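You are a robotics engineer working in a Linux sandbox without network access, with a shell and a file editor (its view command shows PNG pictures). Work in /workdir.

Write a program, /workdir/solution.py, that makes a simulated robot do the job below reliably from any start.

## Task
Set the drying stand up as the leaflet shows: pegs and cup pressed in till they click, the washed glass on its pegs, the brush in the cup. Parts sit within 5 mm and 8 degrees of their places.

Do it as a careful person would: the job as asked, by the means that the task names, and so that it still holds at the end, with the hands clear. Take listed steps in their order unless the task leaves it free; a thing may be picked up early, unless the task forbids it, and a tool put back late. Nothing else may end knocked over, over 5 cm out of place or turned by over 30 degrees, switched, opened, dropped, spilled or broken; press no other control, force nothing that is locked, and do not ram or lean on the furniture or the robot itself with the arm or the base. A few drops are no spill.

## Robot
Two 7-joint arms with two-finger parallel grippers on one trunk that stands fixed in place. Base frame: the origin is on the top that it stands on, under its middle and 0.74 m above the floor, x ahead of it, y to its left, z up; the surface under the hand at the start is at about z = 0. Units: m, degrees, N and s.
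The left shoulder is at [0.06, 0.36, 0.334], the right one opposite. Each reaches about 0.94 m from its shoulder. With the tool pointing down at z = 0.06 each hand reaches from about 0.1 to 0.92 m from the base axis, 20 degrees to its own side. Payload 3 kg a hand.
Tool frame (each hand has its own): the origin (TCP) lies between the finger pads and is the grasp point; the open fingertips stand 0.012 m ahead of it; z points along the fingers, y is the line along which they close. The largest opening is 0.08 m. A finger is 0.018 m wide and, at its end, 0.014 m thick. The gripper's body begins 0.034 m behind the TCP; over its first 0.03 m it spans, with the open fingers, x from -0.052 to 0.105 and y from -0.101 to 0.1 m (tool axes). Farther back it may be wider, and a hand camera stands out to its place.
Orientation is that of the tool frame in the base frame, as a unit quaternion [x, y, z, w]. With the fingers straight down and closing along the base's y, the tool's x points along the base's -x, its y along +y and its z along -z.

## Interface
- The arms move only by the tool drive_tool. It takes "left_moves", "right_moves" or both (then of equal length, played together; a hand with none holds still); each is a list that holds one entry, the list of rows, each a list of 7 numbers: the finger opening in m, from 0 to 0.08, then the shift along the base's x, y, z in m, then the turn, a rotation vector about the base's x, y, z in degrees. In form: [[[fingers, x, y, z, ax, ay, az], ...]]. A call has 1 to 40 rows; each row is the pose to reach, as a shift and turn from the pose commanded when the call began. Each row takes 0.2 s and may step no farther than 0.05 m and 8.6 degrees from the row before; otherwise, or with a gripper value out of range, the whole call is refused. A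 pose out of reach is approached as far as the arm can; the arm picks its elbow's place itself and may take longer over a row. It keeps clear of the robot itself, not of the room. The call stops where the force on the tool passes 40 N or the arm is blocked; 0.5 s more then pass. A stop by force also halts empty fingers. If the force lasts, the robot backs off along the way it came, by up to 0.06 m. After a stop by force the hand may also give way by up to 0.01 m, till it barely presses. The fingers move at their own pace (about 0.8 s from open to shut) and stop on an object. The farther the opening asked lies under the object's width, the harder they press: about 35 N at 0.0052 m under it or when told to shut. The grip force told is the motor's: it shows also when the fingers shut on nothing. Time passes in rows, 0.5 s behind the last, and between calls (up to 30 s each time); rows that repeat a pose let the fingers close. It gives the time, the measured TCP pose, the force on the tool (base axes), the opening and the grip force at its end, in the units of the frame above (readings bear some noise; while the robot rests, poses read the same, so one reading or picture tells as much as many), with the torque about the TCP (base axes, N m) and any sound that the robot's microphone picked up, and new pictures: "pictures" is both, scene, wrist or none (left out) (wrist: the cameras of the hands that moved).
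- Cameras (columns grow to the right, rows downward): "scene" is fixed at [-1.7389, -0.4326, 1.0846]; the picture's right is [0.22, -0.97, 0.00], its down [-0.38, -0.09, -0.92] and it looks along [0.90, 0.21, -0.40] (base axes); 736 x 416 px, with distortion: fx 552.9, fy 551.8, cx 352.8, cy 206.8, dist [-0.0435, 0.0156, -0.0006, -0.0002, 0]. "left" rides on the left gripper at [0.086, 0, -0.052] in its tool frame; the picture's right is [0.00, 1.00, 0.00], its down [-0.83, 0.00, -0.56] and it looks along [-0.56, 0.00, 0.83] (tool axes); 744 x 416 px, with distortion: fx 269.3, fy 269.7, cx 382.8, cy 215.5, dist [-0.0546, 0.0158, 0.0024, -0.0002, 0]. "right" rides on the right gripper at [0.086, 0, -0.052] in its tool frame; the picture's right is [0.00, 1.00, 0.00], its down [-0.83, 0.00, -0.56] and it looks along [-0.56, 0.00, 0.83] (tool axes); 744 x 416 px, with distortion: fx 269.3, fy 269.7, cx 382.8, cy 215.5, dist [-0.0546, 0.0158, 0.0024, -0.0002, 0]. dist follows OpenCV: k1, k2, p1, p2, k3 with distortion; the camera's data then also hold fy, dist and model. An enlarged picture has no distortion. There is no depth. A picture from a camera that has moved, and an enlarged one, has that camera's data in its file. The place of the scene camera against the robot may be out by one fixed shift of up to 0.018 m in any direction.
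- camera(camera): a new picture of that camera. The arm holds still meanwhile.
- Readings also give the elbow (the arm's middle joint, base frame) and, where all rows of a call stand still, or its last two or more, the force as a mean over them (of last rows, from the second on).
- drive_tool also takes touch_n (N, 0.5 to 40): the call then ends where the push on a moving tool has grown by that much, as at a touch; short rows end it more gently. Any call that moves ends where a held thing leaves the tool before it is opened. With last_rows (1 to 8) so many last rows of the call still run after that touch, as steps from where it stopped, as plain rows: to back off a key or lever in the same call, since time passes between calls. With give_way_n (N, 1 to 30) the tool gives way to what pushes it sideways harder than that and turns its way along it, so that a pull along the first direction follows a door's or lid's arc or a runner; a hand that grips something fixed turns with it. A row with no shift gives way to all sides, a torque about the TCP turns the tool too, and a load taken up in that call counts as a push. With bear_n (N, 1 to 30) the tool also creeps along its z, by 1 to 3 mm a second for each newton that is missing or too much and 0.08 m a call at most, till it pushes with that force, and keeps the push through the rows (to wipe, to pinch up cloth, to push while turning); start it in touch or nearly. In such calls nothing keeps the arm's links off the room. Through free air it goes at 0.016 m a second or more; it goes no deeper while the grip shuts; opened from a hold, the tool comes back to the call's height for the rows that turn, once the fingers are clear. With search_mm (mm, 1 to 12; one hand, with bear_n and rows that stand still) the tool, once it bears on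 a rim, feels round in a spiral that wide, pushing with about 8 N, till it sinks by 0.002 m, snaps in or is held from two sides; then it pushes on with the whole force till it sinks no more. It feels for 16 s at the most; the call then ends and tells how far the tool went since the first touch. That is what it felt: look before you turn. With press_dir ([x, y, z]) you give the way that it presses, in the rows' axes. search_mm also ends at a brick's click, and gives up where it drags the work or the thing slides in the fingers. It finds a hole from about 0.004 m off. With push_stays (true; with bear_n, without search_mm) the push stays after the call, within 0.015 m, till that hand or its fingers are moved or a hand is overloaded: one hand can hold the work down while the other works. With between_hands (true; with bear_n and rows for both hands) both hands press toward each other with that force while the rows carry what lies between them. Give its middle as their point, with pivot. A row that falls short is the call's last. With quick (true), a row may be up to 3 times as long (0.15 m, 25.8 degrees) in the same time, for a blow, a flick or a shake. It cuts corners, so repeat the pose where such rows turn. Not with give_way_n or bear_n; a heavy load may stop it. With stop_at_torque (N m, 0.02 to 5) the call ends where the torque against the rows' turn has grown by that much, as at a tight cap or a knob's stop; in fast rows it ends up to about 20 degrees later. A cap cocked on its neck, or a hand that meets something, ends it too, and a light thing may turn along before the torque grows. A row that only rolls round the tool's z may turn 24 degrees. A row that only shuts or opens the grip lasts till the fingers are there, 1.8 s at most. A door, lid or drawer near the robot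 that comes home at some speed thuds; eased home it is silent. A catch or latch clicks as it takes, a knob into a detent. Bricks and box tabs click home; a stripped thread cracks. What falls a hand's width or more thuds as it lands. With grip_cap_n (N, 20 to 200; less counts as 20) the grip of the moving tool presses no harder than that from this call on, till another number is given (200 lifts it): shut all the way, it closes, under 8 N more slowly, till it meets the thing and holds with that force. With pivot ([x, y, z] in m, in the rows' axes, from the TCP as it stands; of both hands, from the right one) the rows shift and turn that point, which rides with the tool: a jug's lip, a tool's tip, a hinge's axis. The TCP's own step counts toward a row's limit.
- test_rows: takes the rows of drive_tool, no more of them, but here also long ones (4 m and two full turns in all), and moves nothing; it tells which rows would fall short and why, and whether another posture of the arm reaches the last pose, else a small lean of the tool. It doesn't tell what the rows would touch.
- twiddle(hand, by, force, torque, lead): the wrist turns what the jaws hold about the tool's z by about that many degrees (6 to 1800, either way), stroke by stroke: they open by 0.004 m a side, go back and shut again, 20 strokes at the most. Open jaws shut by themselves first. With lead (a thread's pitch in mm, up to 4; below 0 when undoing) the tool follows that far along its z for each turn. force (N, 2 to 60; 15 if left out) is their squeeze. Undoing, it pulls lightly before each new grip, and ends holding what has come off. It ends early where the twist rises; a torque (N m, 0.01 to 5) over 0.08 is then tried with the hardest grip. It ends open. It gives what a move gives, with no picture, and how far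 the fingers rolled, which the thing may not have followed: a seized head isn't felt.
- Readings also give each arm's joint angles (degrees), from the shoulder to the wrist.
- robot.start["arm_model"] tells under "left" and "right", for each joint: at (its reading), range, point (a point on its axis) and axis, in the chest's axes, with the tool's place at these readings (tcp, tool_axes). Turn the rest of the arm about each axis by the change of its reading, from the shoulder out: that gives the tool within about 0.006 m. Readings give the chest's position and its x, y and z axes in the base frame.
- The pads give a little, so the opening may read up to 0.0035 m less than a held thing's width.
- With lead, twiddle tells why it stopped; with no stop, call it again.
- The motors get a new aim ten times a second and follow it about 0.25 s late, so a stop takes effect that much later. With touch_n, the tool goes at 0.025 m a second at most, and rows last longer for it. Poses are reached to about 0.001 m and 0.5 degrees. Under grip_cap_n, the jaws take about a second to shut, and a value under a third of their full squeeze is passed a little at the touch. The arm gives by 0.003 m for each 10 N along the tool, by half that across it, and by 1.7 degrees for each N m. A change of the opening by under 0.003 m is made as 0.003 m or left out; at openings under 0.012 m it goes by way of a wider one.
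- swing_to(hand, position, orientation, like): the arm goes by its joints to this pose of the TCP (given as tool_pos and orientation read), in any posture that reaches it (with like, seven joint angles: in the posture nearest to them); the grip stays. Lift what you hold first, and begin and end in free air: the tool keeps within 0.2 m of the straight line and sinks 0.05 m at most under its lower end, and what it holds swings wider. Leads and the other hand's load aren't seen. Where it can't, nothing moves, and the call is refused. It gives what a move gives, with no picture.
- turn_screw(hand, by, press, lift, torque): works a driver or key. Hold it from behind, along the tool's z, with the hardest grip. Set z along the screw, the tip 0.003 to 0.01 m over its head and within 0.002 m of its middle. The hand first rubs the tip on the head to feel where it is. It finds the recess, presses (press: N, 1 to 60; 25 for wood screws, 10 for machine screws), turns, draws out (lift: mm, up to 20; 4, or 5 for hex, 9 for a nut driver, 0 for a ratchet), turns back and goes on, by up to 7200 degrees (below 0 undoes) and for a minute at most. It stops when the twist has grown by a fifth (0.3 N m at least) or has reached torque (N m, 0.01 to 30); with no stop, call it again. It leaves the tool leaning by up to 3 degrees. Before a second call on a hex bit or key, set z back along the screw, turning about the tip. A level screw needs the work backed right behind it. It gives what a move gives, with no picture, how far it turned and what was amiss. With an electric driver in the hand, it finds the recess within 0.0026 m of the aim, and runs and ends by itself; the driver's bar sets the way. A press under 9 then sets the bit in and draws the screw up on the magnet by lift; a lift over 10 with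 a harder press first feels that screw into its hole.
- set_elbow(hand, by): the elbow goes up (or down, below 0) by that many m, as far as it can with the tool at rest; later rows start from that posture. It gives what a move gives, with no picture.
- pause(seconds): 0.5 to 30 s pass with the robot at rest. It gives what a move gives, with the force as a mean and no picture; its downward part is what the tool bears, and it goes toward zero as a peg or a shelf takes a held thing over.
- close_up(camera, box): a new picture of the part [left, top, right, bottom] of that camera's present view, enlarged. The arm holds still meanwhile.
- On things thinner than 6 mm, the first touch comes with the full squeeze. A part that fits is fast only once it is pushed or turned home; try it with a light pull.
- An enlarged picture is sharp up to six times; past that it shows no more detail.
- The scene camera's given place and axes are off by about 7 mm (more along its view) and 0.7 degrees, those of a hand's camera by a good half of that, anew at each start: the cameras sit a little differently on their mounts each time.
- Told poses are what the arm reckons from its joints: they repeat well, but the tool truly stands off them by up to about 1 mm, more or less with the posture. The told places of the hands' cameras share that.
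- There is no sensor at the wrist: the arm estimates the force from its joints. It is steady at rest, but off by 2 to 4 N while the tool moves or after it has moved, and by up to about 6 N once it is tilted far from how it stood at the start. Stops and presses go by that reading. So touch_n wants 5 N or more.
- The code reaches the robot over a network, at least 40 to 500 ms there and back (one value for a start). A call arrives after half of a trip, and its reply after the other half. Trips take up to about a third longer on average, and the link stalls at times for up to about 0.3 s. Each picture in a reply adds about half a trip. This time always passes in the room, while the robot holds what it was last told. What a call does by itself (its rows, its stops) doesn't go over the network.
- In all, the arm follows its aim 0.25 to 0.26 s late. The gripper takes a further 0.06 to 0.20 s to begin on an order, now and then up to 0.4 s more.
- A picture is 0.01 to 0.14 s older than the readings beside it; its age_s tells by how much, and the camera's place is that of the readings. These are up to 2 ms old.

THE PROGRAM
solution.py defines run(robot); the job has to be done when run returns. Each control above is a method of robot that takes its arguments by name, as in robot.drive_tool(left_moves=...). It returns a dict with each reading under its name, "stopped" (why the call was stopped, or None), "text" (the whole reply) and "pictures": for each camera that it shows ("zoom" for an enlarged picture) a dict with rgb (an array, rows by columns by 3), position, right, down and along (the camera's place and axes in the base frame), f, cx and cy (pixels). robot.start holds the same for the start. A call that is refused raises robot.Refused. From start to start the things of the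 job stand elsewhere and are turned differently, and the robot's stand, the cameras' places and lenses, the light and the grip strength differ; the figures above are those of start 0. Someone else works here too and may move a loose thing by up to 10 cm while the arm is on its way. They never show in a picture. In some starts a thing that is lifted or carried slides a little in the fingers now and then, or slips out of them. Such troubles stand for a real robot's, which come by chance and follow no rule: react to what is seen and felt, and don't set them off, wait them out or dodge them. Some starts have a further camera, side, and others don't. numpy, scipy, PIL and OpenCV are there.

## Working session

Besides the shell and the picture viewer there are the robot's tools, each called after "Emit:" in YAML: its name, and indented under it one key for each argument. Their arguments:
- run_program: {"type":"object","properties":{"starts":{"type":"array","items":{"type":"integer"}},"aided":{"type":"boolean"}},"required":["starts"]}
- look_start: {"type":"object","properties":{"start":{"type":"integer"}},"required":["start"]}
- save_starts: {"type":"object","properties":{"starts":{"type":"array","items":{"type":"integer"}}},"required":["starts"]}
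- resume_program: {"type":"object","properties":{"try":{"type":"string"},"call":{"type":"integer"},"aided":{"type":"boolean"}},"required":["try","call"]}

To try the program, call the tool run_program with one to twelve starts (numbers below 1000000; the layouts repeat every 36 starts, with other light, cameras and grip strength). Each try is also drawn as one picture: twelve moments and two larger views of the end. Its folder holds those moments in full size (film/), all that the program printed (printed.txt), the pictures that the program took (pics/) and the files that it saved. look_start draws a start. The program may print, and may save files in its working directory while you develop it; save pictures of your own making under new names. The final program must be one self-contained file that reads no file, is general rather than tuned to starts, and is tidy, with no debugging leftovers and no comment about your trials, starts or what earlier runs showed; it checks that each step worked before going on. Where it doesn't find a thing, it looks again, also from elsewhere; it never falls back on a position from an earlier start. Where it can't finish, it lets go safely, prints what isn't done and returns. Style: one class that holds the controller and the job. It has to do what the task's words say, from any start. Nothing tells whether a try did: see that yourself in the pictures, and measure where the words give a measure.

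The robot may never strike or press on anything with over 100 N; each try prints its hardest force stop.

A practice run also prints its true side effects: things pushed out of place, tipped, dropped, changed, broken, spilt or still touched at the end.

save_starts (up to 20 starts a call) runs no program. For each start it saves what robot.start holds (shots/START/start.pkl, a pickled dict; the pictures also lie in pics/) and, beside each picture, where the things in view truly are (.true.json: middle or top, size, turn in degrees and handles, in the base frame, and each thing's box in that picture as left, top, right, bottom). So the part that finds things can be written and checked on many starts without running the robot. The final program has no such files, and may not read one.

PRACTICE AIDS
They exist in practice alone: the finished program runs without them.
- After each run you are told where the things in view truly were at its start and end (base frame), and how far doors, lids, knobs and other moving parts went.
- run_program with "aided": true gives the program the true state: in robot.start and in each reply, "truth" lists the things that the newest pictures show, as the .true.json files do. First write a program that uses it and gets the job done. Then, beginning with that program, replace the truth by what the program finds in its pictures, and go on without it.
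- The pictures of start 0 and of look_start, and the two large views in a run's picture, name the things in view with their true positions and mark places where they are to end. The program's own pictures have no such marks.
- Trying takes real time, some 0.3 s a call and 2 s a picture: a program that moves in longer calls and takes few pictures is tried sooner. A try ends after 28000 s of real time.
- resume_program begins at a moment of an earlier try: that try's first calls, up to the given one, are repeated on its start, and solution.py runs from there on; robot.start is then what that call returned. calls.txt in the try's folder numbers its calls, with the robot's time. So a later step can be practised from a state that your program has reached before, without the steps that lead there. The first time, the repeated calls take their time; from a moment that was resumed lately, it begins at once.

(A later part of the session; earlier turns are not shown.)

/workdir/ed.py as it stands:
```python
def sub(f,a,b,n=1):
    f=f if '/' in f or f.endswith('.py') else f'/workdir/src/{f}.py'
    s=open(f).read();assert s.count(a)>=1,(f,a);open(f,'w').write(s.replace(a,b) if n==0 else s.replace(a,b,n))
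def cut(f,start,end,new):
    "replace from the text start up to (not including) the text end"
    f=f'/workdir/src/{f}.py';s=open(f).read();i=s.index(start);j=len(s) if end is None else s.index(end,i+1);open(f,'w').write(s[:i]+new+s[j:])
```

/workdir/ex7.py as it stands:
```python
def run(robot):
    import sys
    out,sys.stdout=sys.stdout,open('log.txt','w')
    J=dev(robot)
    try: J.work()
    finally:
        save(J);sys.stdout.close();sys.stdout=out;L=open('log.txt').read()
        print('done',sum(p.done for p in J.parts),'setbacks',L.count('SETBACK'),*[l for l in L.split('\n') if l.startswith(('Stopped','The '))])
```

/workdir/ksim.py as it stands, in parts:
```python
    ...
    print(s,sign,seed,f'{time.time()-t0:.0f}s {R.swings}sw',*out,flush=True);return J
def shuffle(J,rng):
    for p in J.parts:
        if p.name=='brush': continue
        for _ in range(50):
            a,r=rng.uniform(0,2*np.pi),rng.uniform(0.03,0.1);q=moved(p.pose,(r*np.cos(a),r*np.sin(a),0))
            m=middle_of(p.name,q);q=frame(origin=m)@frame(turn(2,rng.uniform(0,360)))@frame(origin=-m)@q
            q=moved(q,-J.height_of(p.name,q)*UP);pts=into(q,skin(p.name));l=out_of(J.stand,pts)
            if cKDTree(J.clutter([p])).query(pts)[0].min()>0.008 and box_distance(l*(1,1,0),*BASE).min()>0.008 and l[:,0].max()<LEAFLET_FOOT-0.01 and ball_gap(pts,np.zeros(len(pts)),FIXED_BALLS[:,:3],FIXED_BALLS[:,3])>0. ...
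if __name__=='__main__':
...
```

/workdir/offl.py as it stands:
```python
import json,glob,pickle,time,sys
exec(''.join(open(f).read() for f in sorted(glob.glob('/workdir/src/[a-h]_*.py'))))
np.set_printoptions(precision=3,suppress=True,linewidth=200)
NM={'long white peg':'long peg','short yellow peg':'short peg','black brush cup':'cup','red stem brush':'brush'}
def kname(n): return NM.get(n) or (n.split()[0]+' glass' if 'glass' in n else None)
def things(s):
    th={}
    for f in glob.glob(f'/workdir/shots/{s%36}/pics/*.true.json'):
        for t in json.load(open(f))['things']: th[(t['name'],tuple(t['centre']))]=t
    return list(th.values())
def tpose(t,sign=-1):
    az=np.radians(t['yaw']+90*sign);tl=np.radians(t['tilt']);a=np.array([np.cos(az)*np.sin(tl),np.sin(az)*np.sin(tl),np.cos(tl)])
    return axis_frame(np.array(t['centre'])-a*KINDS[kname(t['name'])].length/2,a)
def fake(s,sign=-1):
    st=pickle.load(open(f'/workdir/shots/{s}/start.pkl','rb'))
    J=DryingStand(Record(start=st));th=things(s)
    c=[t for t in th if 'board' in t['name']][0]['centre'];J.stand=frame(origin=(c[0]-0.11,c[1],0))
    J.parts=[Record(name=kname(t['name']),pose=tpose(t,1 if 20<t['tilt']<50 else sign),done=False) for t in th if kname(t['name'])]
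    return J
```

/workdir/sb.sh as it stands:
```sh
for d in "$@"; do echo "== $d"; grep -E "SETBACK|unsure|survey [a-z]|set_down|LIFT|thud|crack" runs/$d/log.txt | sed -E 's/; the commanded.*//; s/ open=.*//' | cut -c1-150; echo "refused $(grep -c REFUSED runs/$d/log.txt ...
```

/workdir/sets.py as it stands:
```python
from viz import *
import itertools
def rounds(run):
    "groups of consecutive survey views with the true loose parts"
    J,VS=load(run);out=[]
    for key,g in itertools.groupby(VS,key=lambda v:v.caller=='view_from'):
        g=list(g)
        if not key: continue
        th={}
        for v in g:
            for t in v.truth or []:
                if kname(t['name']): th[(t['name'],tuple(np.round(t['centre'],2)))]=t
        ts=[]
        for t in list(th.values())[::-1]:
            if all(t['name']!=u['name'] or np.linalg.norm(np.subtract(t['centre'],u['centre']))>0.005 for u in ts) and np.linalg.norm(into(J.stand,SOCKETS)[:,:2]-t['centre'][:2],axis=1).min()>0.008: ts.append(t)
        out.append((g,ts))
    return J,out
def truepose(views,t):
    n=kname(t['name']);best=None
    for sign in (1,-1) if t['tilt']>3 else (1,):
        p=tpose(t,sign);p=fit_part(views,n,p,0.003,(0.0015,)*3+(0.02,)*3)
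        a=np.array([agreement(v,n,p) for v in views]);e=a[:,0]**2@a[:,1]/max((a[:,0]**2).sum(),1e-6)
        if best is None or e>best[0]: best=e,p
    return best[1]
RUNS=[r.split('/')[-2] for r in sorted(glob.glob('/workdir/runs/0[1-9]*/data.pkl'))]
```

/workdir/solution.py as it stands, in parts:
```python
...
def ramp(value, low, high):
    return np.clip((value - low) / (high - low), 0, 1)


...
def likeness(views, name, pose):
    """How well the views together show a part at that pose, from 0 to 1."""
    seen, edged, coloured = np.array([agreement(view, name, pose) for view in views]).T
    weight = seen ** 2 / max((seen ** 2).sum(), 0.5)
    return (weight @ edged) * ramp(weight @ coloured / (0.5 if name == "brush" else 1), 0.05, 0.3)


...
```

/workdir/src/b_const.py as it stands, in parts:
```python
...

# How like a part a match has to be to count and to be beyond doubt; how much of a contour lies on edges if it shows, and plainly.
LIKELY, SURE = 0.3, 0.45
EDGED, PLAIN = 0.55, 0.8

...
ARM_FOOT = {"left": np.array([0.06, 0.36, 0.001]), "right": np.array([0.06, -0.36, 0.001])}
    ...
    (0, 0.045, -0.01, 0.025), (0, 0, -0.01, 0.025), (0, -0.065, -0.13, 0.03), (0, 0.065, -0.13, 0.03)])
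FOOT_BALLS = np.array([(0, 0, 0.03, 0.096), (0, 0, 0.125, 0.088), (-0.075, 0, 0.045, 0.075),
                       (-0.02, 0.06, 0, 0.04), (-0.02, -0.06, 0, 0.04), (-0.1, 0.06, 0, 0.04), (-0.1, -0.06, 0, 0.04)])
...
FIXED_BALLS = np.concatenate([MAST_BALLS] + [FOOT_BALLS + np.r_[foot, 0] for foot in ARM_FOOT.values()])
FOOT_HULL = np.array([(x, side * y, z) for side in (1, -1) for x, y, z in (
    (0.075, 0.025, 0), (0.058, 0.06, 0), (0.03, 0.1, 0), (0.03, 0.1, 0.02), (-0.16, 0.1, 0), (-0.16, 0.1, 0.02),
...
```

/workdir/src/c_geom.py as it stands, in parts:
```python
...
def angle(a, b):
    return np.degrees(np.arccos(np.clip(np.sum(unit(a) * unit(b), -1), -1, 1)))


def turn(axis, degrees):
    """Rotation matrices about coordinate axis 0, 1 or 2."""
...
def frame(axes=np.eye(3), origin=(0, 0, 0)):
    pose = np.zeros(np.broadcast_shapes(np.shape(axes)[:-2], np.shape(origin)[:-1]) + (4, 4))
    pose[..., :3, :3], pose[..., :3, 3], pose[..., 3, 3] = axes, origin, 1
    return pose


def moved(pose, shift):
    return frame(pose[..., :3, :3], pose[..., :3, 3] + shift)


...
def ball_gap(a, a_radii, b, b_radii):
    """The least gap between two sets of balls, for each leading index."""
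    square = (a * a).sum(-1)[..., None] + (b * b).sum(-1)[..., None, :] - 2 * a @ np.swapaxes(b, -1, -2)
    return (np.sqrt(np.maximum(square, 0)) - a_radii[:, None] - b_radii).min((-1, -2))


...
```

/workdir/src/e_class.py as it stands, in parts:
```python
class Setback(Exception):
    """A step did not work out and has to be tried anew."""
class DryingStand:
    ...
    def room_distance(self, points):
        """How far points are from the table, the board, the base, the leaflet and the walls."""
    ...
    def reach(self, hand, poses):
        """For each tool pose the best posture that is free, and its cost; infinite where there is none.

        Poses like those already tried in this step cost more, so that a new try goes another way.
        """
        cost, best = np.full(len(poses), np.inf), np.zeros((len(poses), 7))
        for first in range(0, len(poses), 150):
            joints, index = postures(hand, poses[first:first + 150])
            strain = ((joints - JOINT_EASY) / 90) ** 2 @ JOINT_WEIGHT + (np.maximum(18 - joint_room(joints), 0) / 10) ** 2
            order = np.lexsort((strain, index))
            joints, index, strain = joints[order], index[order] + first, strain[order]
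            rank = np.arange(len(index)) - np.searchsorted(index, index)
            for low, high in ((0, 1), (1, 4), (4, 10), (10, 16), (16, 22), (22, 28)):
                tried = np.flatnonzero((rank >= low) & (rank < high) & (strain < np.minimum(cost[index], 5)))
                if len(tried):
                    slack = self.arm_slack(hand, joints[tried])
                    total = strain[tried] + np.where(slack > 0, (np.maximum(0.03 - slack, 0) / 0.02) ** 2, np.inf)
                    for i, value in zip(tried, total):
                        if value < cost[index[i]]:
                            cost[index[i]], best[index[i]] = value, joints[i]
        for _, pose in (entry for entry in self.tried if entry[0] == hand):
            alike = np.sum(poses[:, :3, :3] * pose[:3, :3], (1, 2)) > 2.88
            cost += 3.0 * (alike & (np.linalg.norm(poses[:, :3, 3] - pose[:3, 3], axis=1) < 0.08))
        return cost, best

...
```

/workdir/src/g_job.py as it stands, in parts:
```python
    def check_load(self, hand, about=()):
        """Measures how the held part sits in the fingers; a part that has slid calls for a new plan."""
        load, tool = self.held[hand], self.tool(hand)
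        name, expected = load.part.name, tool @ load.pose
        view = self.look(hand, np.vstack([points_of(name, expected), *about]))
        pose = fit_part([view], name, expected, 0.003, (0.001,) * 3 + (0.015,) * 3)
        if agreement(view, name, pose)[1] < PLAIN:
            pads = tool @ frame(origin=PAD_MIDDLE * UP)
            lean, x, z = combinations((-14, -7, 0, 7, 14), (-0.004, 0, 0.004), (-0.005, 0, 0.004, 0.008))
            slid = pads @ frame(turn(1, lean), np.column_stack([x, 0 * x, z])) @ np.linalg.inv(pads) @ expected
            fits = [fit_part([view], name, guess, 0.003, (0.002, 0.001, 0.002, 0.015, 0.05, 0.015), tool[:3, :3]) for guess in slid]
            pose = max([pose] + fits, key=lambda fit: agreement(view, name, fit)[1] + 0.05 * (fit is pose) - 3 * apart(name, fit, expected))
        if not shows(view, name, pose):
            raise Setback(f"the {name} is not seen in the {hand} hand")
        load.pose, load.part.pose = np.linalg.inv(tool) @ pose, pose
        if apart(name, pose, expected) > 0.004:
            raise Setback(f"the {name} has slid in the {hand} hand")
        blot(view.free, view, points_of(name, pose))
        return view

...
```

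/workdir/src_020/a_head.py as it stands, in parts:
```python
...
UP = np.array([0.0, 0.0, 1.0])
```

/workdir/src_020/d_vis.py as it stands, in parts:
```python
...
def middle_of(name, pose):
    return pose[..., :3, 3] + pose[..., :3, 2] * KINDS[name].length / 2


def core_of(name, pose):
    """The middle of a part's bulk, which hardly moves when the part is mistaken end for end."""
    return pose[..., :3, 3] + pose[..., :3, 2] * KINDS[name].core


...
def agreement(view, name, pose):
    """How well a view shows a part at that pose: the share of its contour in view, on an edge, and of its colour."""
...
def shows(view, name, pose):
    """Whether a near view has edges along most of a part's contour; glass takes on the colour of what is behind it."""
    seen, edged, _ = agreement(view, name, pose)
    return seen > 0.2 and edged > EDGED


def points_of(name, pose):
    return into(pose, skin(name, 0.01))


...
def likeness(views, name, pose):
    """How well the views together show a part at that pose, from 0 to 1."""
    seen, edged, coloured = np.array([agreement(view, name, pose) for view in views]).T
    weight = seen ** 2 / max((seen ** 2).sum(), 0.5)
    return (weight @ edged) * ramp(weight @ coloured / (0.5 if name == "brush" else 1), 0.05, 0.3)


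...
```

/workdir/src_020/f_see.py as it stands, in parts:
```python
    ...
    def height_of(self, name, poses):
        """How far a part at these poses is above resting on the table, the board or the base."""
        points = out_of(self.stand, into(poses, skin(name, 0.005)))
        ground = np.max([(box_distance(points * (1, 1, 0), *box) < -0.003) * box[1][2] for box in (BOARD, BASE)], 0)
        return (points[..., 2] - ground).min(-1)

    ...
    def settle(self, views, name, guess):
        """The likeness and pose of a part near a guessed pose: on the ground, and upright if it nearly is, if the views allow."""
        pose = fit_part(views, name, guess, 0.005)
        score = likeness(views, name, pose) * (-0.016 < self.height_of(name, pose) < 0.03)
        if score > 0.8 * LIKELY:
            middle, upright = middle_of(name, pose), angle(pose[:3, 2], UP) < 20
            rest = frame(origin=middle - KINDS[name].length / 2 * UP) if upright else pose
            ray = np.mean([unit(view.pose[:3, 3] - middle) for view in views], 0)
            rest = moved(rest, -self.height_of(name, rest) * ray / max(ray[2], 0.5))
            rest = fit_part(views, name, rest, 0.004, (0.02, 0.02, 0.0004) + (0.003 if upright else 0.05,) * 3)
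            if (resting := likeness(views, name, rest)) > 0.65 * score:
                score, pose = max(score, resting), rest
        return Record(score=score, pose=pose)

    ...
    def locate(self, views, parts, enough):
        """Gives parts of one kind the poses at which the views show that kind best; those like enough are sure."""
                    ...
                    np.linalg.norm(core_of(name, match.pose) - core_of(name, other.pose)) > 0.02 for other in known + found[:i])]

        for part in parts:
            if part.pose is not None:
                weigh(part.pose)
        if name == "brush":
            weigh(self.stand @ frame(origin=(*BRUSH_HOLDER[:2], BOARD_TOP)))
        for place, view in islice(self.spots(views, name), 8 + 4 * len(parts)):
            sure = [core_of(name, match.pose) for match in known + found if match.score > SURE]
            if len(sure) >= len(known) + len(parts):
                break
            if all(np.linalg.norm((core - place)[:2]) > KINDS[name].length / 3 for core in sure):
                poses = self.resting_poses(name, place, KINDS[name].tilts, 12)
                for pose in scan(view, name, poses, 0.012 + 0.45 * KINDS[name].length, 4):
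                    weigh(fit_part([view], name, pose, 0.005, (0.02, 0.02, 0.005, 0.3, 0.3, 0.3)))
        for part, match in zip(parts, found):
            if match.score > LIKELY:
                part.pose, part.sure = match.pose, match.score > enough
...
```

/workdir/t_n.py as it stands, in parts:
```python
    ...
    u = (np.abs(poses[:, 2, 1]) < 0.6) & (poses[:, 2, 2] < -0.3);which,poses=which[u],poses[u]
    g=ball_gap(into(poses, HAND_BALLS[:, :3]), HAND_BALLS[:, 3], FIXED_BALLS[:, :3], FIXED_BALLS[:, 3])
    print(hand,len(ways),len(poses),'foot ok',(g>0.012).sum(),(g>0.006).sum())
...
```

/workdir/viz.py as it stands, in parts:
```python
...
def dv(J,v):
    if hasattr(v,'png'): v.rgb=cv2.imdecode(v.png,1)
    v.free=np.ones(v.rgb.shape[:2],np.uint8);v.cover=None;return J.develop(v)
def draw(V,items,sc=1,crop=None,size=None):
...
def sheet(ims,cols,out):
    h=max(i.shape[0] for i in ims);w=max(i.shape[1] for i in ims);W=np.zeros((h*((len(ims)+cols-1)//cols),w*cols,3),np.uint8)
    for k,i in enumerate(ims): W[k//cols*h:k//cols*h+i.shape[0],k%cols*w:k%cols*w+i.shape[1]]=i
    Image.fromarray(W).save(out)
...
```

```bash
cd /workdir; cat > p.py <<'E'
from ed import *
sub('b_const','(0, 0, 0.03, 0.096)','(0, 0, 0.03, 0.098)')
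sub('b_const','''to count and to be beyond doubt; how much of a contour lies on edges if it shows, and plainly.
LIKELY, SURE = 0.3, 0.45
''','''to count, to be acted on and to end the search.
LIKELY, SURE, CERTAIN = 0.3, 0.45, 0.6

# How much of a contour lies on edges where a part shows, and where it shows plainly.
''')
sub('g_job','''        if not shows(view, name, pose):
            raise Setback(f"the {name} is not seen''','''        if agreement(view, name, pose)[1] < EDGED:
            raise Setback(f"the {name} is not seen''')
sub('f_see','''        score = likeness(views, name, pose) * (-0.016 < self.height_of(name, pose) < 0.03)
''','''        points = points_of(name, pose)
        sunk = min(self.room_distance(points).min(), ball_gap(points, 0 * points[:, 0], *FIXED) + 0.015)
        score = likeness(views, name, pose) * (sunk > -0.016 and self.height_of(name, pose) < 0.03)
''')
sub('f_see','''            sure = [core_of(name, match.pose) for match in known + found if match.score > SURE]
''','''            sure = [core_of(name, match.pose) for match in known + found if match.score > CERTAIN]
''')
sub('b_const','''FOOT_HULL =''','''FIXED = FIXED_BALLS[:, :3], FIXED_BALLS[:, 3]
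FOOT_HULL =''')
sub('e_class','FIXED_BALLS[:, :3], FIXED_BALLS[:, 3]','*FIXED',0)
sub('e_class','''        for _, pose in (entry for entry''','''        cost += (np.maximum(-np.sign(ARM_FOOT[hand][1]) * poses[:, 1, 3] - 0.2, 0) / 0.1) ** 2
        for _, pose in (entry for entry''')
sub('e_class','''        Poses like those already tried in this step cost more, so that a new try goes another way.''','''        Poses far over on the other arm's side cost more; so do those like ones already tried in this step, so that
        a new try goes another way.''')
sub('ksim.py','''def shuffle(J,rng):
''','''def shuffle(J,rng):
    if os.environ.get('JIT'):
        for p in J.parts:
            m=middle_of(p.name,p.pose);up=angle(p.pose[:3,2],UP)<5
            q=frame(origin=m+rng.normal(0,0.001,3))@frame(turn(2,rng.normal(0,1.5))@turn(0,rng.normal(0,0 if up else 1.5)))@frame(origin=-m)@p.pose
            p.pose=moved(q,(rng.normal(0,0.0005)-J.height_of(p.name,q))*UP)
        return
''')
E
python p.py; cat t_f2.py | head -30; export OPENBLAS_NUM_THREADS=1; (timeout 570 python t_f2.py 020_start14 020_start20 020_start0 019_start26 > tmp/k1.txt 2>&1 & JIT=1 timeout 570 python ksim.py 30/1 30/2:blu 30/3:blu 26/1:pin 26/2:pin 20/1:ora 0/1:cup 0/2:cup 3/1 24/1:pin 27/1:sho 1/1:pur > tmp/k2.txt 2>&1; wait); cat tmp/k1.txt tmp/k2.txt | cut -c1-220
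```

```text
from sets import *
import os
np.set_printoptions(precision=0,suppress=True)
only=os.environ.get('K','')
for run in sys.argv[1:]:
    J,rs=rounds(run)
    for g,ts in rs[:4]:
        for G in ([g] if len(g)<=12 else [g[:-12],g[-12:]]):
            V=[dv(J,v) for v in G];out=[];t0=time.time()
            J.parts=[Record(name=n,pose=p,done=d,sure=True) for n,p,d in G[-1].parts if d]
            for v in V: shade(v,J.clutter())
            S={};settle=DryingStand.settle
            def spy(*a):
                r=settle(J,*a);S[id(r.pose)]=r.score,r;return r
            J.settle=spy
            for n in KINDS:
                T=[t for t in ts if kname(t['name'])==n]
                if not T or only and n[:3] not in only: continue
                P=[Record(name=n,pose=None,done=False,sure=False) for t in T];J.locate(V,P,SURE)
                for P_ in P:
                    p=P_.pose
                    if p is None: out.append(f'{n[:3]}MISSING');continue
                    t=min(T,key=lambda t:np.linalg.norm(middle_of(n,p)-t['centre']));e=np.linalg.norm(middle_of(n,p)-t['centre'])*1000;a=abs(angle(p[:3,2],UP)-t['tilt'])
                    out.append(f'{n[:3]}{S[id(p)][0]*100:.0f}'+(f'!!{e:.0f}mm{a:.0f}d' if e>3.5 or a>6 else ''))
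            print(run[2:].replace('_start',':'),G[0].call,len(G),f'{time.time()-t0:.0f}s',*out,flush=True)
            for v in V: v.tone=v.rgb=v.free=v.ground=v.cue=v.cover=None
0:14 5 11 25s lon82 lon53 sho72 sho71 sho71 cup74 bru65 gre61 blu87 ora70 pur64 pin74
0:14 90 5 10s sho79 sho76 sho72 cup42!!668mm84d bru72 gre80 blu84 ora78 pur74 pin74
0:14 103 12 12s sho82 sho69 sho65 cup73 bru77 gre36!!16mm31d blu78 ora78 pur63 pin71
0:14 220 3 7s sho80 bruMISSING greMISSING bluMISSING oraMISSING purMISSING pinMISSING
0:14 320 3 2s ora80 pur72 pin74
0:20 5 11 29s lon66 lon41!!21mm12d sho77 sho68 sho66 cup69 bru64 gre71 blu70 ora63 pur71 pin67
0:20 33 12 25s lon69 lon52 sho80 sho69 sho64 cup66 bru61 gre63 blu61 ora63 pur57 pin60
0:20 220 3 6s sho89 bru66 gre76 bluMISSING ora63 pur47!!12mm25d pin32!!26mm67d
0:0 5 11 30s lon74 lon48 sho76 sho75 sho72 cup60 bru62 gre77 blu79 ora73 pur66 pin74
9:26 5 11 24s lon64 lon57 sho79 sho75 sho64 cup87 bru76 gre81 blu81 ora80 pur73 pin74
9:26 317 3 1s pin80
9:26 330 3 1s pin90
9:26 347 3 1s pin85
30 -1 1 65s 97sw sho rLIFT7 S r4 H (7s 13sw); blu lLIFT10 S l4 H (12s 18sw);
30 -1 2 6s 17sw blu lLIFT10 S l4 H (6s 17sw);
30 -1 3 6s 15sw blu lLIFT10 S l4 H (6s 15sw);
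26 -1 1 5s 10sw pin lLIFT9 S l3 H (5s 10sw);
26 -1 2 5s 10sw pin lLIFT9 S l3 H (5s 10sw);
20 -1 1 4s 4sw ora rLIFT5 (4s 4sw);
0 -1 1 16s 23sw cup lLIFT9 S l5 H (16s 23sw);
0 -1 2 10s 26sw cup lLIFT9 S l5 H (10s 26sw);
3 -1 1 43s 92sw cup rP11 H (5s 12sw); sho rPLIFT3 S l3 H (10s 15sw); blu r10 (11s 3sw);
24 -1 1 8s 14sw pin rLIFT8 S r4 H (8s 14sw);
27 -1 1 10s 20sw sho l9 H (3s 7sw);
1 -1 1 8s 14sw pur lLIFT5 S r4 H (8s 14sw);
```

```bash
cd /workdir; cat > t_p.py <<'E'
from sets import *
J,rs=rounds('020_start14');G=rs[1][0];V=[dv(J,v) for v in G]
J.parts=[Record(name=n,pose=p,done=d,sure=True) for n,p,d in G[-1].parts if d]
P=[Record(name='cup',pose=None,done=False,sure=False)];J.locate(V,P,SURE);p=P[0].pose;print(p,ball_gap(points_of('cup',p),0*points_of('cup',p)[:,0],*FIXED))
print([agreement(v,'cup',p) for v in V])
sheet([draw(v,[('cup',p,(255,0,255))],3,3,250) for v in V if agreement(v,'cup',p)[0]>0],4,'tmp/v.png')
E
python t_p.py
```

```text
[[ 0.006 -0.451 -0.892  0.489]
 [-0.003 -0.892  0.451  0.106]
 [-1.    -0.    -0.007  0.025]
 [ 0.     0.     0.     1.   ]] 0.3411834747864424
[array([0., 0., 0.]), array([0., 0., 0.]), array([0., 0., 0.]), array([0.429, 0.759, 0.964]), array([0., 0., 0.]), array([1.   , 0.618, 0.938]), array([0., 0., 0.]), array([0., 0., 0.]), array([0.132, 0.374, 0.825]), array([0., 0., 0.]), array([0., 0., 0.]), array([1.   , 0.764, 0.976]), array([1.   , 0.55 , 0.999]), array([0., 0., 0.]), array([0., 0., 0.]), array([0., 0., 0.]), array([1.   , 0.716, 0.996])]
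```

View /workdir/tmp/v.png

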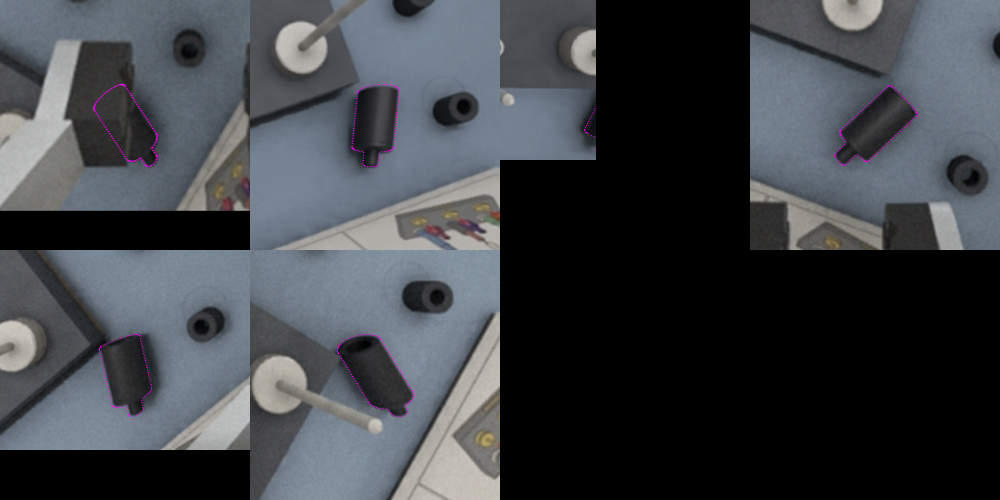

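```bash
cd /workdir; sed -i 's/G=rs\[1\]\[0\]/G=rs[1][0][:5]/' t_p.py; python t_p.py
```

```text
[[-0.998  0.002  0.06   0.093]
 [-0.003  0.997 -0.079 -0.436]
 [-0.059 -0.079 -0.995  0.06 ]
 [ 0.     0.     0.     1.   ]] -0.02463231464404804
[array([0., 0., 0.]), array([0.455, 0.295, 0.271]), array([0.753, 0.415, 0.547]), array([0., 0., 0.]), array([0., 0., 0.])]
```

View /workdir/tmp/v.png

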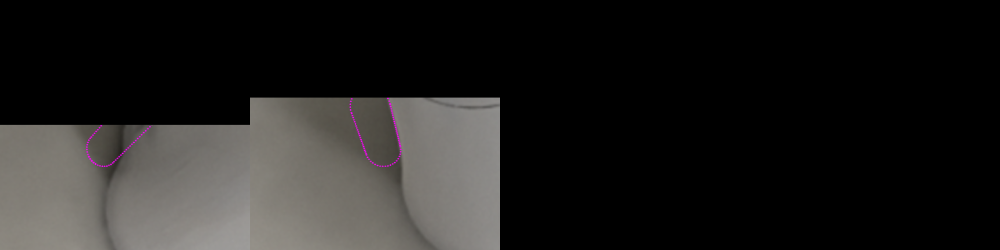

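```bash
cd /workdir; cat > p.py <<'E'
from ed import *
sub('f_see','*FIXED) + 0.015)','*FIXED))')
sub('d_vis','''    return (weight @ edged) * ramp(weight @ coloured / (0.5 if name == "brush" else 1), 0.05, 0.3)''','''    enough = {"brush": 0.15, "cup": 0.75}.get(name, 0.3)
    return (weight @ edged) * ramp(weight @ coloured, enough / 6, enough)''')
E
python p.py; export OPENBLAS_NUM_THREADS=1; (K=cup python t_f2.py 020_start{14,20,0,24,27,30} > tmp/k1.txt & K=cup python t_f2.py 019_start{1,3,9,26} 018_start{2,4} > tmp/k2.txt; wait); cat tmp/k1.txt tmp/k2.txt | grep cup | tr '\n' ';'; cat src/[a-h]_*.py dev.py ex7.py > solution.py; rm -rf src_021; cp -r src src_021
```

```text
0:14 5 11 2s cup74;0:14 90 5 3s cupMISSING;0:14 103 12 1s cup73;0:20 5 11 2s cup69;0:20 33 12 1s cup66;0:0 5 11 8s cup55;0:24 5 11 2s cup70;0:27 5 11 2s cup81;0:30 5 11 1s cup84;9:1 5 11 2s cup82;9:3 5 11 2s cup69;9:3 114 3 1s cup87;9:9 6 11 2s cup80;9:26 5 11 2s cup87;8:2 5 11 2s cup66;8:2 30 12 6s cup50;8:4 5 11 2s cup85;
```

Emit:
run_program:
  starts: [5,6,7,8,10,11,12,13]
  aided: true

```text
start 5: the program ran to its end; ended at 544 s after 297 calls; force stops 0; side effects: none; picture: runs/021_start5/film.png
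truly, at the start (base frame, m): green glass downstem middle [0.268, -0.316, 0.057], turned 48.0 degrees; blue glass mouth tube middle [0.487, -0.261, 0.054], turned 152.0 degrees; orange glass bowl middle [0.222, -0.243, 0.035], turned -171.0 degrees; purple glass reducer middle [0.41, -0.195, 0.036], turned 104.0 degrees; pink glass bowl middle [0.301, -0.232, 0.034], turned 111.0 degrees; red stem brush middle [0.275, -0.188, 0.075], turned -90.0 degrees; long white peg middle [0.424, 0.279, 0.024], turned -12.0 degrees; long white peg middle [0.476, 0.131, 0.024], turned 54.0 degrees; short yellow peg middle [0.372, 0.252, 0.03], turned 97.0 degrees; short yellow peg middle [0.111, 0.137, 0.014], turned 117.0 degrees; short yellow peg middle [0.302, 0.275, 0.03], turned 127.0 degrees; black brush cup middle [0.356, 0.344, 0.024], turned 73.0 degrees; drying stand leaflet middle [0.622, 0.002, 0.144], turned -90.0 degrees; blue work board middle [0.465, 0.002, 0.021], turned -90.0 degrees; slate drying base middle [0.355, 0.002, 0.021], turned -90.0 degrees
truly, at the end (base frame, m): green glass downstem middle [0.387, 0.076, 0.087], turned 93.0 degrees; blue glass mouth tube middle [0.387, -0.075, 0.084], turned -164.0 degrees; orange glass bowl middle [0.321, 0.077, 0.065], turned -80.0 degrees; purple glass reducer middle [0.32, 0.001, 0.066], turned 14.0 degrees; pink glass bowl middle [0.32, -0.074, 0.063], turned 66.0 degrees; red stem brush middle [0.388, 0.002, 0.099], turned -60.0 degrees; long white peg middle [0.388, -0.074, 0.066], turned -15.0 degrees; long white peg middle [0.388, 0.076, 0.066], turned 6.0 degrees; short yellow peg middle [0.32, 0.002, 0.048], turned 135.0 degrees; short yellow peg middle [0.32, 0.077, 0.048], turned 77.0 degrees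; short yellow peg middle [0.32, -0.073, 0.047], turned 90.0 degrees; black brush cup middle [0.388, 0.001, 0.048], turned 16.0 degrees
done 12 setbacks 0

start 6: the program ran to its end; ended at 802 s after 366 calls; force stops 0; side effects: none; picture: runs/021_start6/film.png
truly, at the start (base frame, m): green glass downstem middle [0.389, -0.402, 0.057], turned 93.0 degrees; orange glass bowl middle [0.352, -0.292, 0.035], turned -43.0 degrees; purple glass reducer middle [0.261, -0.249, 0.036], turned -116.0 degrees; pink glass bowl middle [0.444, -0.459, 0.013], turned 36.0 degrees; red stem brush middle [0.225, -0.238, 0.075], turned -90.0 degrees; long white peg middle [0.467, 0.405, 0.013], turned 36.0 degrees; long white peg middle [0.291, 0.141, 0.024], turned 14.0 degrees; short yellow peg middle [0.2, 0.064, 0.03], turned -177.0 degrees; short yellow peg middle [0.133, -0.097, 0.019], turned -142.0 degrees; short yellow peg middle [0.138, 0.146, 0.019], turned 54.0 degrees; black brush cup middle [0.244, 0.331, 0.017], turned 24.0 degrees; drying stand leaflet middle [0.572, -0.048, 0.144], turned -90.0 degrees; blue work board middle [0.415, -0.048, 0.021], turned -90.0 degrees; slate drying base middle [0.305, -0.048, 0.021], turned -90.0 degrees
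truly, at the end (base frame, m): green glass downstem middle [0.338, 0.027, 0.087], turned 153.0 degrees; blue glass mouth tube middle [0.338, -0.123, 0.084], turned 128.0 degrees; orange glass bowl middle [0.272, 0.027, 0.065], turned 106.0 degrees; purple glass reducer middle [0.27, -0.048, 0.066], turned 49.0 degrees; pink glass bowl middle [0.271, -0.124, 0.064], turned -127.0 degrees; red stem brush middle [0.339, -0.048, 0.099], turned -45.0 degrees; long white peg middle [0.339, 0.027, 0.066], turned 37.0 degrees; long white peg middle [0.339, -0.123, 0.066], turned 75.0 degrees; short yellow peg middle [0.271, -0.048, 0.047], turned 105.0 degrees; short yellow peg middle [0.271, 0.027, 0.048], turned 125.0 degrees; short yellow peg middle [0.271, -0.123, 0.048], turned 68.0 degrees; black brush cup middle [0.339, -0.048, 0.048], turned -142.0 degrees
done 12 setbacks 1

start 7: the program ran to its end; ended at 740 s after 385 calls; force stops 0; side effects: none; picture: runs/021_start7/film.png
truly, at the start (base frame, m): green glass downstem middle [0.283, -0.452, 0.057], turned 8.0 degrees; blue glass mouth tube middle [0.562, -0.349, 0.054], turned -13.0 degrees; orange glass bowl middle [0.425, -0.363, 0.035], turned 65.0 degrees; purple glass reducer middle [0.222, -0.284, 0.036], turned 153.0 degrees; pink glass bowl middle [0.519, -0.471, 0.028], turned -158.0 degrees; red stem brush middle [0.275, -0.288, 0.075], turned -90.0 degrees; long white peg middle [0.23, 0.277, 0.016], turned -65.0 degrees; long white peg middle [0.223, 0.157, 0.017], turned 110.0 degrees; short yellow peg middle [0.41, 0.2, 0.03], turned -105.0 degrees; short yellow peg middle [0.363, 0.13, 0.03], turned 38.0 degrees; short yellow peg middle [0.473, 0.008,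 0.03], turned -18.0 degrees; black brush cup middle [0.448, 0.13, 0.024], turned 117.0 degrees; drying stand leaflet middle [0.622, -0.098, 0.144], turned -90.0 degrees; blue work board middle [0.465, -0.098, 0.021], turned -90.0 degrees; slate drying base middle [0.355, -0.098, 0.021], turned -90.0 degrees
truly, at the end (base frame, m): green glass downstem middle [0.389, -0.024, 0.087], turned -36.0 degrees; blue glass mouth tube middle [0.39, -0.173, 0.084], turned 32.0 degrees; orange glass bowl middle [0.321, -0.023, 0.065], turned -140.0 degrees; purple glass reducer middle [0.322, -0.098, 0.066], turned -68.0 degrees; pink glass bowl middle [0.322, -0.172, 0.063], turned -36.0 degrees; red stem brush middle [0.389, -0.098, 0.099], turned -46.0 degrees; long white peg middle [0.389, -0.173, 0.066], turned 150.0 degrees; long white peg middle [0.389, -0.023, 0.066], turned 174.0 degrees; short yellow peg middle [0.321, -0.098, 0.048], turned 105.0 degrees; short yellow peg middle [0.321, -0.023, 0.048], turned 31.0 degrees; short yellow peg middle [0.321, -0.173, 0.048], turned 153.0 degrees; black brush cup middle [0.389, -0.098, 0.048], turned 150.0 degrees
done 12 setbacks 1

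start 8: the program ran to its end; ended at 737 s after 338 calls; force stops 0; side effects: none; picture: runs/021_start8/film.png
truly, at the start (base frame, m): green glass downstem middle [0.56, -0.255, 0.057], turned -76.0 degrees; blue glass mouth tube middle [0.215, -0.183, 0.054], turned -70.0 degrees; orange glass bowl middle [0.541, -0.305, 0.035], turned 75.0 degrees; purple glass reducer middle [0.231, -0.236, 0.036], turned -99.0 degrees; pink glass bowl middle [0.351, -0.199, 0.034], turned 171.0 degrees; red stem brush middle [0.275, -0.188, 0.075], turned -90.0 degrees; long white peg middle [0.48, 0.08, 0.024], turned -22.0 degrees; long white peg middle [0.363, 0.333, 0.024], turned -88.0 degrees; short yellow peg middle [0.301, 0.228, 0.03], turned -23.0 degrees; short yellow peg middle [0.367, 0.234, 0.03], turned -170.0 degrees; short yellow peg middle [0.302, 0.347, 0.03], turned 143.0 degrees; black brush cup middle [0.195, 0.142, 0.019], turned 85.0 degrees; drying stand leaflet middle [0.622, 0.002, 0.144], turned -90.0 degrees; blue work board middle [0.465, 0.002, 0.021], turned -90.0 degrees; slate drying base middle [0.355, 0.002, 0.021], turned -90.0 degrees
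truly, at the end (base frame, m): green glass downstem middle [0.389, 0.078, 0.087], turned -46.0 degrees; blue glass mouth tube middle [0.39, -0.073, 0.084], turned 111.0 degrees; orange glass bowl middle [0.321, 0.077, 0.065], turned 29.0 degrees; purple glass reducer middle [0.322, 0.003, 0.066], turned 20.0 degrees; pink glass bowl middle [0.322, -0.073, 0.063], turned -68.0 degrees; red stem brush middle [0.39, 0.001, 0.099], turned -60.0 degrees; long white peg middle [0.389, 0.077, 0.066], turned 69.0 degrees; long white peg middle [0.389, -0.073, 0.066], turned -28.0 degrees; short yellow peg middle [0.321, 0.002, 0.048], turned 75.0 degrees; short yellow peg middle [0.321, -0.073, 0.047], turned 63.0 degrees; short yellow peg middle [0.321, 0.077, 0.047], turned 165.0 degrees; black brush cup middle [0.389, 0.002, 0.048], turned -133.0 degrees
done 12 setbacks 4

start 10: the program ran to its end; ended at 756 s after 365 calls; force stops 0; side effects: none; picture: runs/021_start10/film.png
truly, at the start (base frame, m): green glass downstem middle [0.485, -0.256, 0.057], turned 17.0 degrees; blue glass mouth tube middle [0.54, -0.432, 0.054], turned -142.0 degrees; orange glass bowl middle [0.26, -0.453, 0.035], turned 145.0 degrees; purple glass reducer middle [0.308, -0.449, 0.036], turned -98.0 degrees; pink glass bowl middle [0.321, -0.309, 0.034], turned -93.0 degrees; red stem brush middle [0.275, -0.288, 0.075], turned -90.0 degrees; long white peg middle [0.218, 0.285, 0.019], turned -173.0 degrees; long white peg middle [0.133, 0.101, 0.013], turned -166.0 degrees; short yellow peg middle [0.473, -0.043, 0.03], turned 49.0 degrees; short yellow peg middle [0.164, -0.086, 0.014], turned 134.0 degrees; short yellow peg middle [0.315, 0.283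, 0.019], turned 17.0 degrees; black brush cup middle [0.403, 0.29, 0.013], turned -55.0 degrees; drying stand leaflet middle [0.622, -0.098, 0.144], turned -90.0 degrees; blue work board middle [0.465, -0.098, 0.021], turned -90.0 degrees; slate drying base middle [0.355, -0.098, 0.021], turned -90.0 degrees
truly, at the end (base frame, m): green glass downstem middle [0.389, -0.023, 0.087], turned -89.0 degrees; blue glass mouth tube middle [0.388, -0.173, 0.084], turned -97.0 degrees; orange glass bowl middle [0.32, -0.023, 0.065], turned -5.0 degrees; purple glass reducer middle [0.32, -0.098, 0.066], turned 97.0 degrees; pink glass bowl middle [0.32, -0.173, 0.063], turned 11.0 degrees; red stem brush middle [0.389, -0.099, 0.099], turned -45.0 degrees; long white peg middle [0.389, -0.173, 0.066], turned 165.0 degrees; long white peg middle [0.389, -0.023, 0.066], turned -48.0 degrees; short yellow peg middle [0.321, -0.173, 0.047], turned -52.0 degrees; short yellow peg middle [0.321, -0.098, 0.047], turned 149.0 degrees; short yellow peg middle [0.321, -0.023, 0.048], turned -90.0 degrees; black brush cup middle [0.389, -0.098, 0.048], turned -30.0 degrees
done 12 setbacks 2

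start 11: the program ran to its end; ended at 715 s after 388 calls; force stops 0; side effects: none; picture: runs/021_start11/film.png
truly, at the start (base frame, m): green glass downstem middle [0.528, -0.343, 0.057], turned -122.0 degrees; blue glass mouth tube middle [0.212, -0.251, 0.054], turned -139.0 degrees; orange glass bowl middle [0.486, -0.262, 0.035], turned 137.0 degrees; purple glass reducer middle [0.474, -0.441, 0.012], turned 16.0 degrees; pink glass bowl middle [0.313, -0.389, 0.034], turned 144.0 degrees; red stem brush middle [0.275, -0.238, 0.075], turned -90.0 degrees; long white peg middle [0.434, 0.176, 0.024], turned 98.0 degrees; long white peg middle [0.471, 0.351, 0.013], turned -128.0 degrees; short yellow peg middle [0.223, 0.386, 0.014], turned 16.0 degrees; short yellow peg middle [0.283, 0.21, 0.03], turned 94.0 degrees; short yellow peg middle [0.448, 0.238, 0.03], turned 120.0 degrees; black brush cup middle [0.231, 0.066, 0.024], turned -5.0 degrees; drying stand leaflet middle [0.622, -0.048, 0.144], turned -90.0 degrees; blue work board middle [0.465, -0.048, 0.021], turned -90.0 degrees; slate drying base middle [0.355, -0.048, 0.021], turned -90.0 degrees
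truly, at the end (base frame, m): green glass downstem middle [0.388, 0.028, 0.087], turned -110.0 degrees; blue glass mouth tube middle [0.388, -0.122, 0.084], turned -124.0 degrees; orange glass bowl middle [0.32, 0.027, 0.065], turned 75.0 degrees; purple glass reducer middle [0.32, -0.047, 0.066], turned 171.0 degrees; pink glass bowl middle [0.32, -0.122, 0.064], turned 53.0 degrees; red stem brush middle [0.388, -0.047, 0.099], turned -75.0 degrees; long white peg middle [0.388, 0.027, 0.066], turned 15.0 degrees; long white peg middle [0.388, -0.123, 0.066], turned -36.0 degrees; short yellow peg middle [0.32, -0.123, 0.048], turned -79.0 degrees; short yellow peg middle [0.32, -0.048, 0.048], turned 135.0 degrees; short yellow peg middle [0.32, 0.027, 0.048], turned 32.0 degrees; black brush cup middle [0.388, -0.048, 0.048], turned 166.0 degrees
done 12 setbacks 4

start 12: the program ran to its end; ended at 636 s after 353 calls; force stops 0; side effects: none; picture: runs/021_start12/film.png
truly, at the start (base frame, m): green glass downstem middle [0.53, -0.188, 0.057], turned 80.0 degrees; blue glass mouth tube middle [0.373, -0.223, 0.054], turned -17.0 degrees; orange glass bowl middle [0.553, -0.286, 0.035], turned 137.0 degrees; purple glass reducer middle [0.389, -0.341, 0.012], turned 178.0 degrees; pink glass bowl middle [0.365, -0.123, 0.034], turned -55.0 degrees; red stem brush middle [0.275, -0.138, 0.075], turned -90.0 degrees; long white peg middle [0.362, 0.451, 0.013], turned 123.0 degrees; long white peg middle [0.265, 0.426, 0.017], turned -36.0 degrees; short yellow peg middle [0.49, 0.317, 0.03], turned 172.0 degrees; short yellow peg middle [0.477, 0.081, 0.03], turned -146.0 degrees; short yellow peg middle [0.266, 0.293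, 0.03], turned 143.0 degrees; black brush cup middle [0.221, 0.04, 0.024], turned 17.0 degrees; drying stand leaflet middle [0.622, 0.052, 0.144], turned -90.0 degrees; blue work board middle [0.465, 0.052, 0.021], turned -90.0 degrees
truly, at the end (base frame, m): green glass downstem middle [0.388, 0.127, 0.087], turned 81.0 degrees; blue glass mouth tube middle [0.389, -0.022, 0.084], turned 163.0 degrees; orange glass bowl middle [0.32, 0.127, 0.065], turned 91.0 degrees; purple glass reducer middle [0.321, 0.052, 0.066], turned 8.0 degrees; pink glass bowl middle [0.321, -0.023, 0.064], turned -113.0 degrees; red stem brush middle [0.39, 0.051, 0.099], turned -76.0 degrees; long white peg middle [0.389, 0.127, 0.066], turned 58.0 degrees; long white peg middle [0.389, -0.023, 0.066], turned -1.0 degrees; short yellow peg middle [0.321, 0.127, 0.047], turned 30.0 degrees; short yellow peg middle [0.321, -0.023, 0.048], turned 76.0 degrees; short yellow peg middle [0.321, 0.052, 0.048], turned 135.0 degrees; black brush cup middle [0.389, 0.052, 0.048], turned 40.0 degrees
done 12 setbacks 1

start 13: the program ran to its end; ended at 637 s after 339 calls; force stops 0; side effects: none; picture: runs/021_start13/film.png
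truly, at the start (base frame, m): green glass downstem middle [0.428, -0.427, 0.057], turned -178.0 degrees; blue glass mouth tube middle [0.45, -0.362, 0.054], turned 61.0 degrees; orange glass bowl middle [0.255, -0.409, 0.035], turned -87.0 degrees; purple glass reducer middle [0.551, -0.416, 0.036], turned 36.0 degrees; pink glass bowl middle [0.22, -0.289, 0.034], turned 62.0 degrees; red stem brush middle [0.275, -0.288, 0.075], turned -90.0 degrees; long white peg middle [0.211, 0.183, 0.019], turned -113.0 degrees; long white peg middle [0.346, 0.208, 0.024], turned 110.0 degrees; short yellow peg middle [0.193, 0.099, 0.019], turned 141.0 degrees; short yellow peg middle [0.401, 0.119, 0.03], turned -143.0 degrees; short yellow peg middle [0.485, 0.302, 0.019], turned 119.0 degrees; black brush cup middle [0.457, 0.038, 0.024], turned 20.0 degrees; drying stand leaflet middle [0.622, -0.098, 0.144], turned -90.0 degrees; blue work board middle [0.465, -0.098, 0.021], turned -90.0 degrees; slate drying base middle [0.355, -0.098, 0.021], turned -90.0 degrees
truly, at the end (base frame, m): green glass downstem middle [0.389, -0.023, 0.087], turned -74.0 degrees; blue glass mouth tube middle [0.389, -0.173, 0.084], turned 106.0 degrees; orange glass bowl middle [0.321, -0.024, 0.065], turned 77.0 degrees; purple glass reducer middle [0.322, -0.1, 0.068], turned 67.0 degrees; pink glass bowl middle [0.321, -0.173, 0.063], turned -130.0 degrees; red stem brush middle [0.39, -0.098, 0.099], turned -46.0 degrees; long white peg middle [0.389, -0.023, 0.066], turned 143.0 degrees; long white peg middle [0.389, -0.173, 0.066], turned 166.0 degrees; short yellow peg middle [0.322, -0.099, 0.049], turned 108.0 degrees; short yellow peg middle [0.321, -0.173, 0.047],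 turned 137.0 degrees; short yellow peg middle [0.321, -0.023, 0.048], turned 134.0 degrees; black brush cup middle [0.389, -0.098, 0.048], turned -103.0 degrees
done 12 setbacks 2
```

```bash
cd /workdir; for d in runs/02[01]*; do echo -n "${d#runs/}:$(grep -c 'snap' $d/log.txt) "; done; for d in runs/019*; do echo -n "${d#runs/}:$(grep -c 'snap' $d/printed.txt) "; done; echo; bash sb.sh 021_start{6,7,8,10,11,12,13} | grep -v "^refused 0"; sed -n '/===== short peg 4/,/===== short peg 5/p' runs/021_start13/log.txt | cut -c1-260
```

```text
020_start0:6 020_start14:6 020_start20:6 020_start24:6 020_start27:6 020_start30:6 021_start10:6 021_start11:6 021_start12:6 021_start13:6 021_start5:6 021_start6:6 021_start7:6 021_start8:6 019_start1:6 019_start26:6 019_start3:6 019_start9:6 
== 021_start6
[31]   survey lon:[-3.1  2.7  1.6] tilt 99.5/102;
[214] take right  final=LIFT w=0.0174 h=0.079 lean=90 skew=0 cost=8.5
[223] set_down 
[248]  SETBACK the blue glass has slid in the right hand
== 021_start7
[30]   locate long peg unsure [0.42]
[30]   locate blue glass unsure [None]
[221]  SETBACK the short peg has left the left hand
refused 2
== 021_start8
[68]  SETBACK the long peg has slid in the left hand
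[141]  SETBACK things round the short peg are not where they seemed
[195]  SETBACK the short peg has slid in the right hand
[212]  SETBACK the short peg has slid in the left hand
== 021_start10
[66]  SETBACK things round the long peg are not where they seemed
[79]  SETBACK things round the long peg are not where they seemed
refused 3
== 021_start11
[30]   survey cup:[ -1.7 -12.7   0.4] tilt 90.3/90; gre:[ -0.2   6.4 -27. ] tilt 81.1/0;
[93]  SETBACK things round the cup are not where they seemed
[102]   survey gre:[ -0.2   6.4 -27. ] tilt 81.1/0;
[182] take left  final=LIFT w=0.038 h=0.016 lean=-120 skew=45 cost=8.0
[193]  SETBACK the left hand did not get hold of the short peg
[201]   survey gre:[ -0.2   6.4 -27. ] tilt 81.1/0;
[235]  SETBACK things round the green glass are not where they seemed
[357]  SETBACK the pink glass has left the right hand
== 021_start12
[30]   survey gre:[ 32.8  -3.9 -34.9] tilt 92.4/0;
[217]  SETBACK the left hand did not get hold of the green glass
refused 2
== 021_start13
[62] take right  final=LIFT w=0.038 h=0.018 lean=-90 skew=0 cost=0.5
[188]  SETBACK the short peg has slid in the right hand
[305]  SETBACK the purple glass has slid in the right hand
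refused 1
[144] step ===== short peg 4 cpu 70 real 522
[144] take right  final=False w=0.038 h=0.018 lean=90 skew=0 cost=5.3 open=0.054 shift=[-6.5  5.4 64.4] at [173.4  75.3  18.6]
[150] close_on right e0.95 err [-0.1 -0.9 -0.7] tilt 89.9/90
[154] hand_over 
[156]   check_load right e0.97 err [-1.1 -0.5 -0. ] tilt 75.0/75 foot [-18.1  -0.3   5.9] axis [57.3  0.2 -0. ]
[161] close_on left e0.54 err [ 0.1 -0.8 -0.3] tilt 75.0/75
[166] put left cost 0.4
[171]   check_load left e0.97 err [-0.9  0.3  1.7] tilt 0.1/0 foot [12.3 -0.3 49.2] axis [-15.    0.1 -55.3]
[171]   sight [0.1 0.3 0. ] axis [0. 0.]
[173]   check_load left e0.95 err [-0.5 -0.4  1.2] tilt 0.2/0 foot [12.1 -0.6 48.8] axis [-15.    0.1 -55.3]
   [175] drive left [30, 4] [321.1 -98.4  67.9] F [-1.2, 1.1, 2.5] w 0.0062 43.2 the left tool went since the first touch: [-0.0012, 0.0, -0.013] | heard: snap | it sank and bears again, or is held from two sides
[178]   sits True e0.96 apart 0.4 err [-0.3  0.2 -1. ] tilt 0.4/0
[178] step ===== short peg 5 cpu 75 real 621
```

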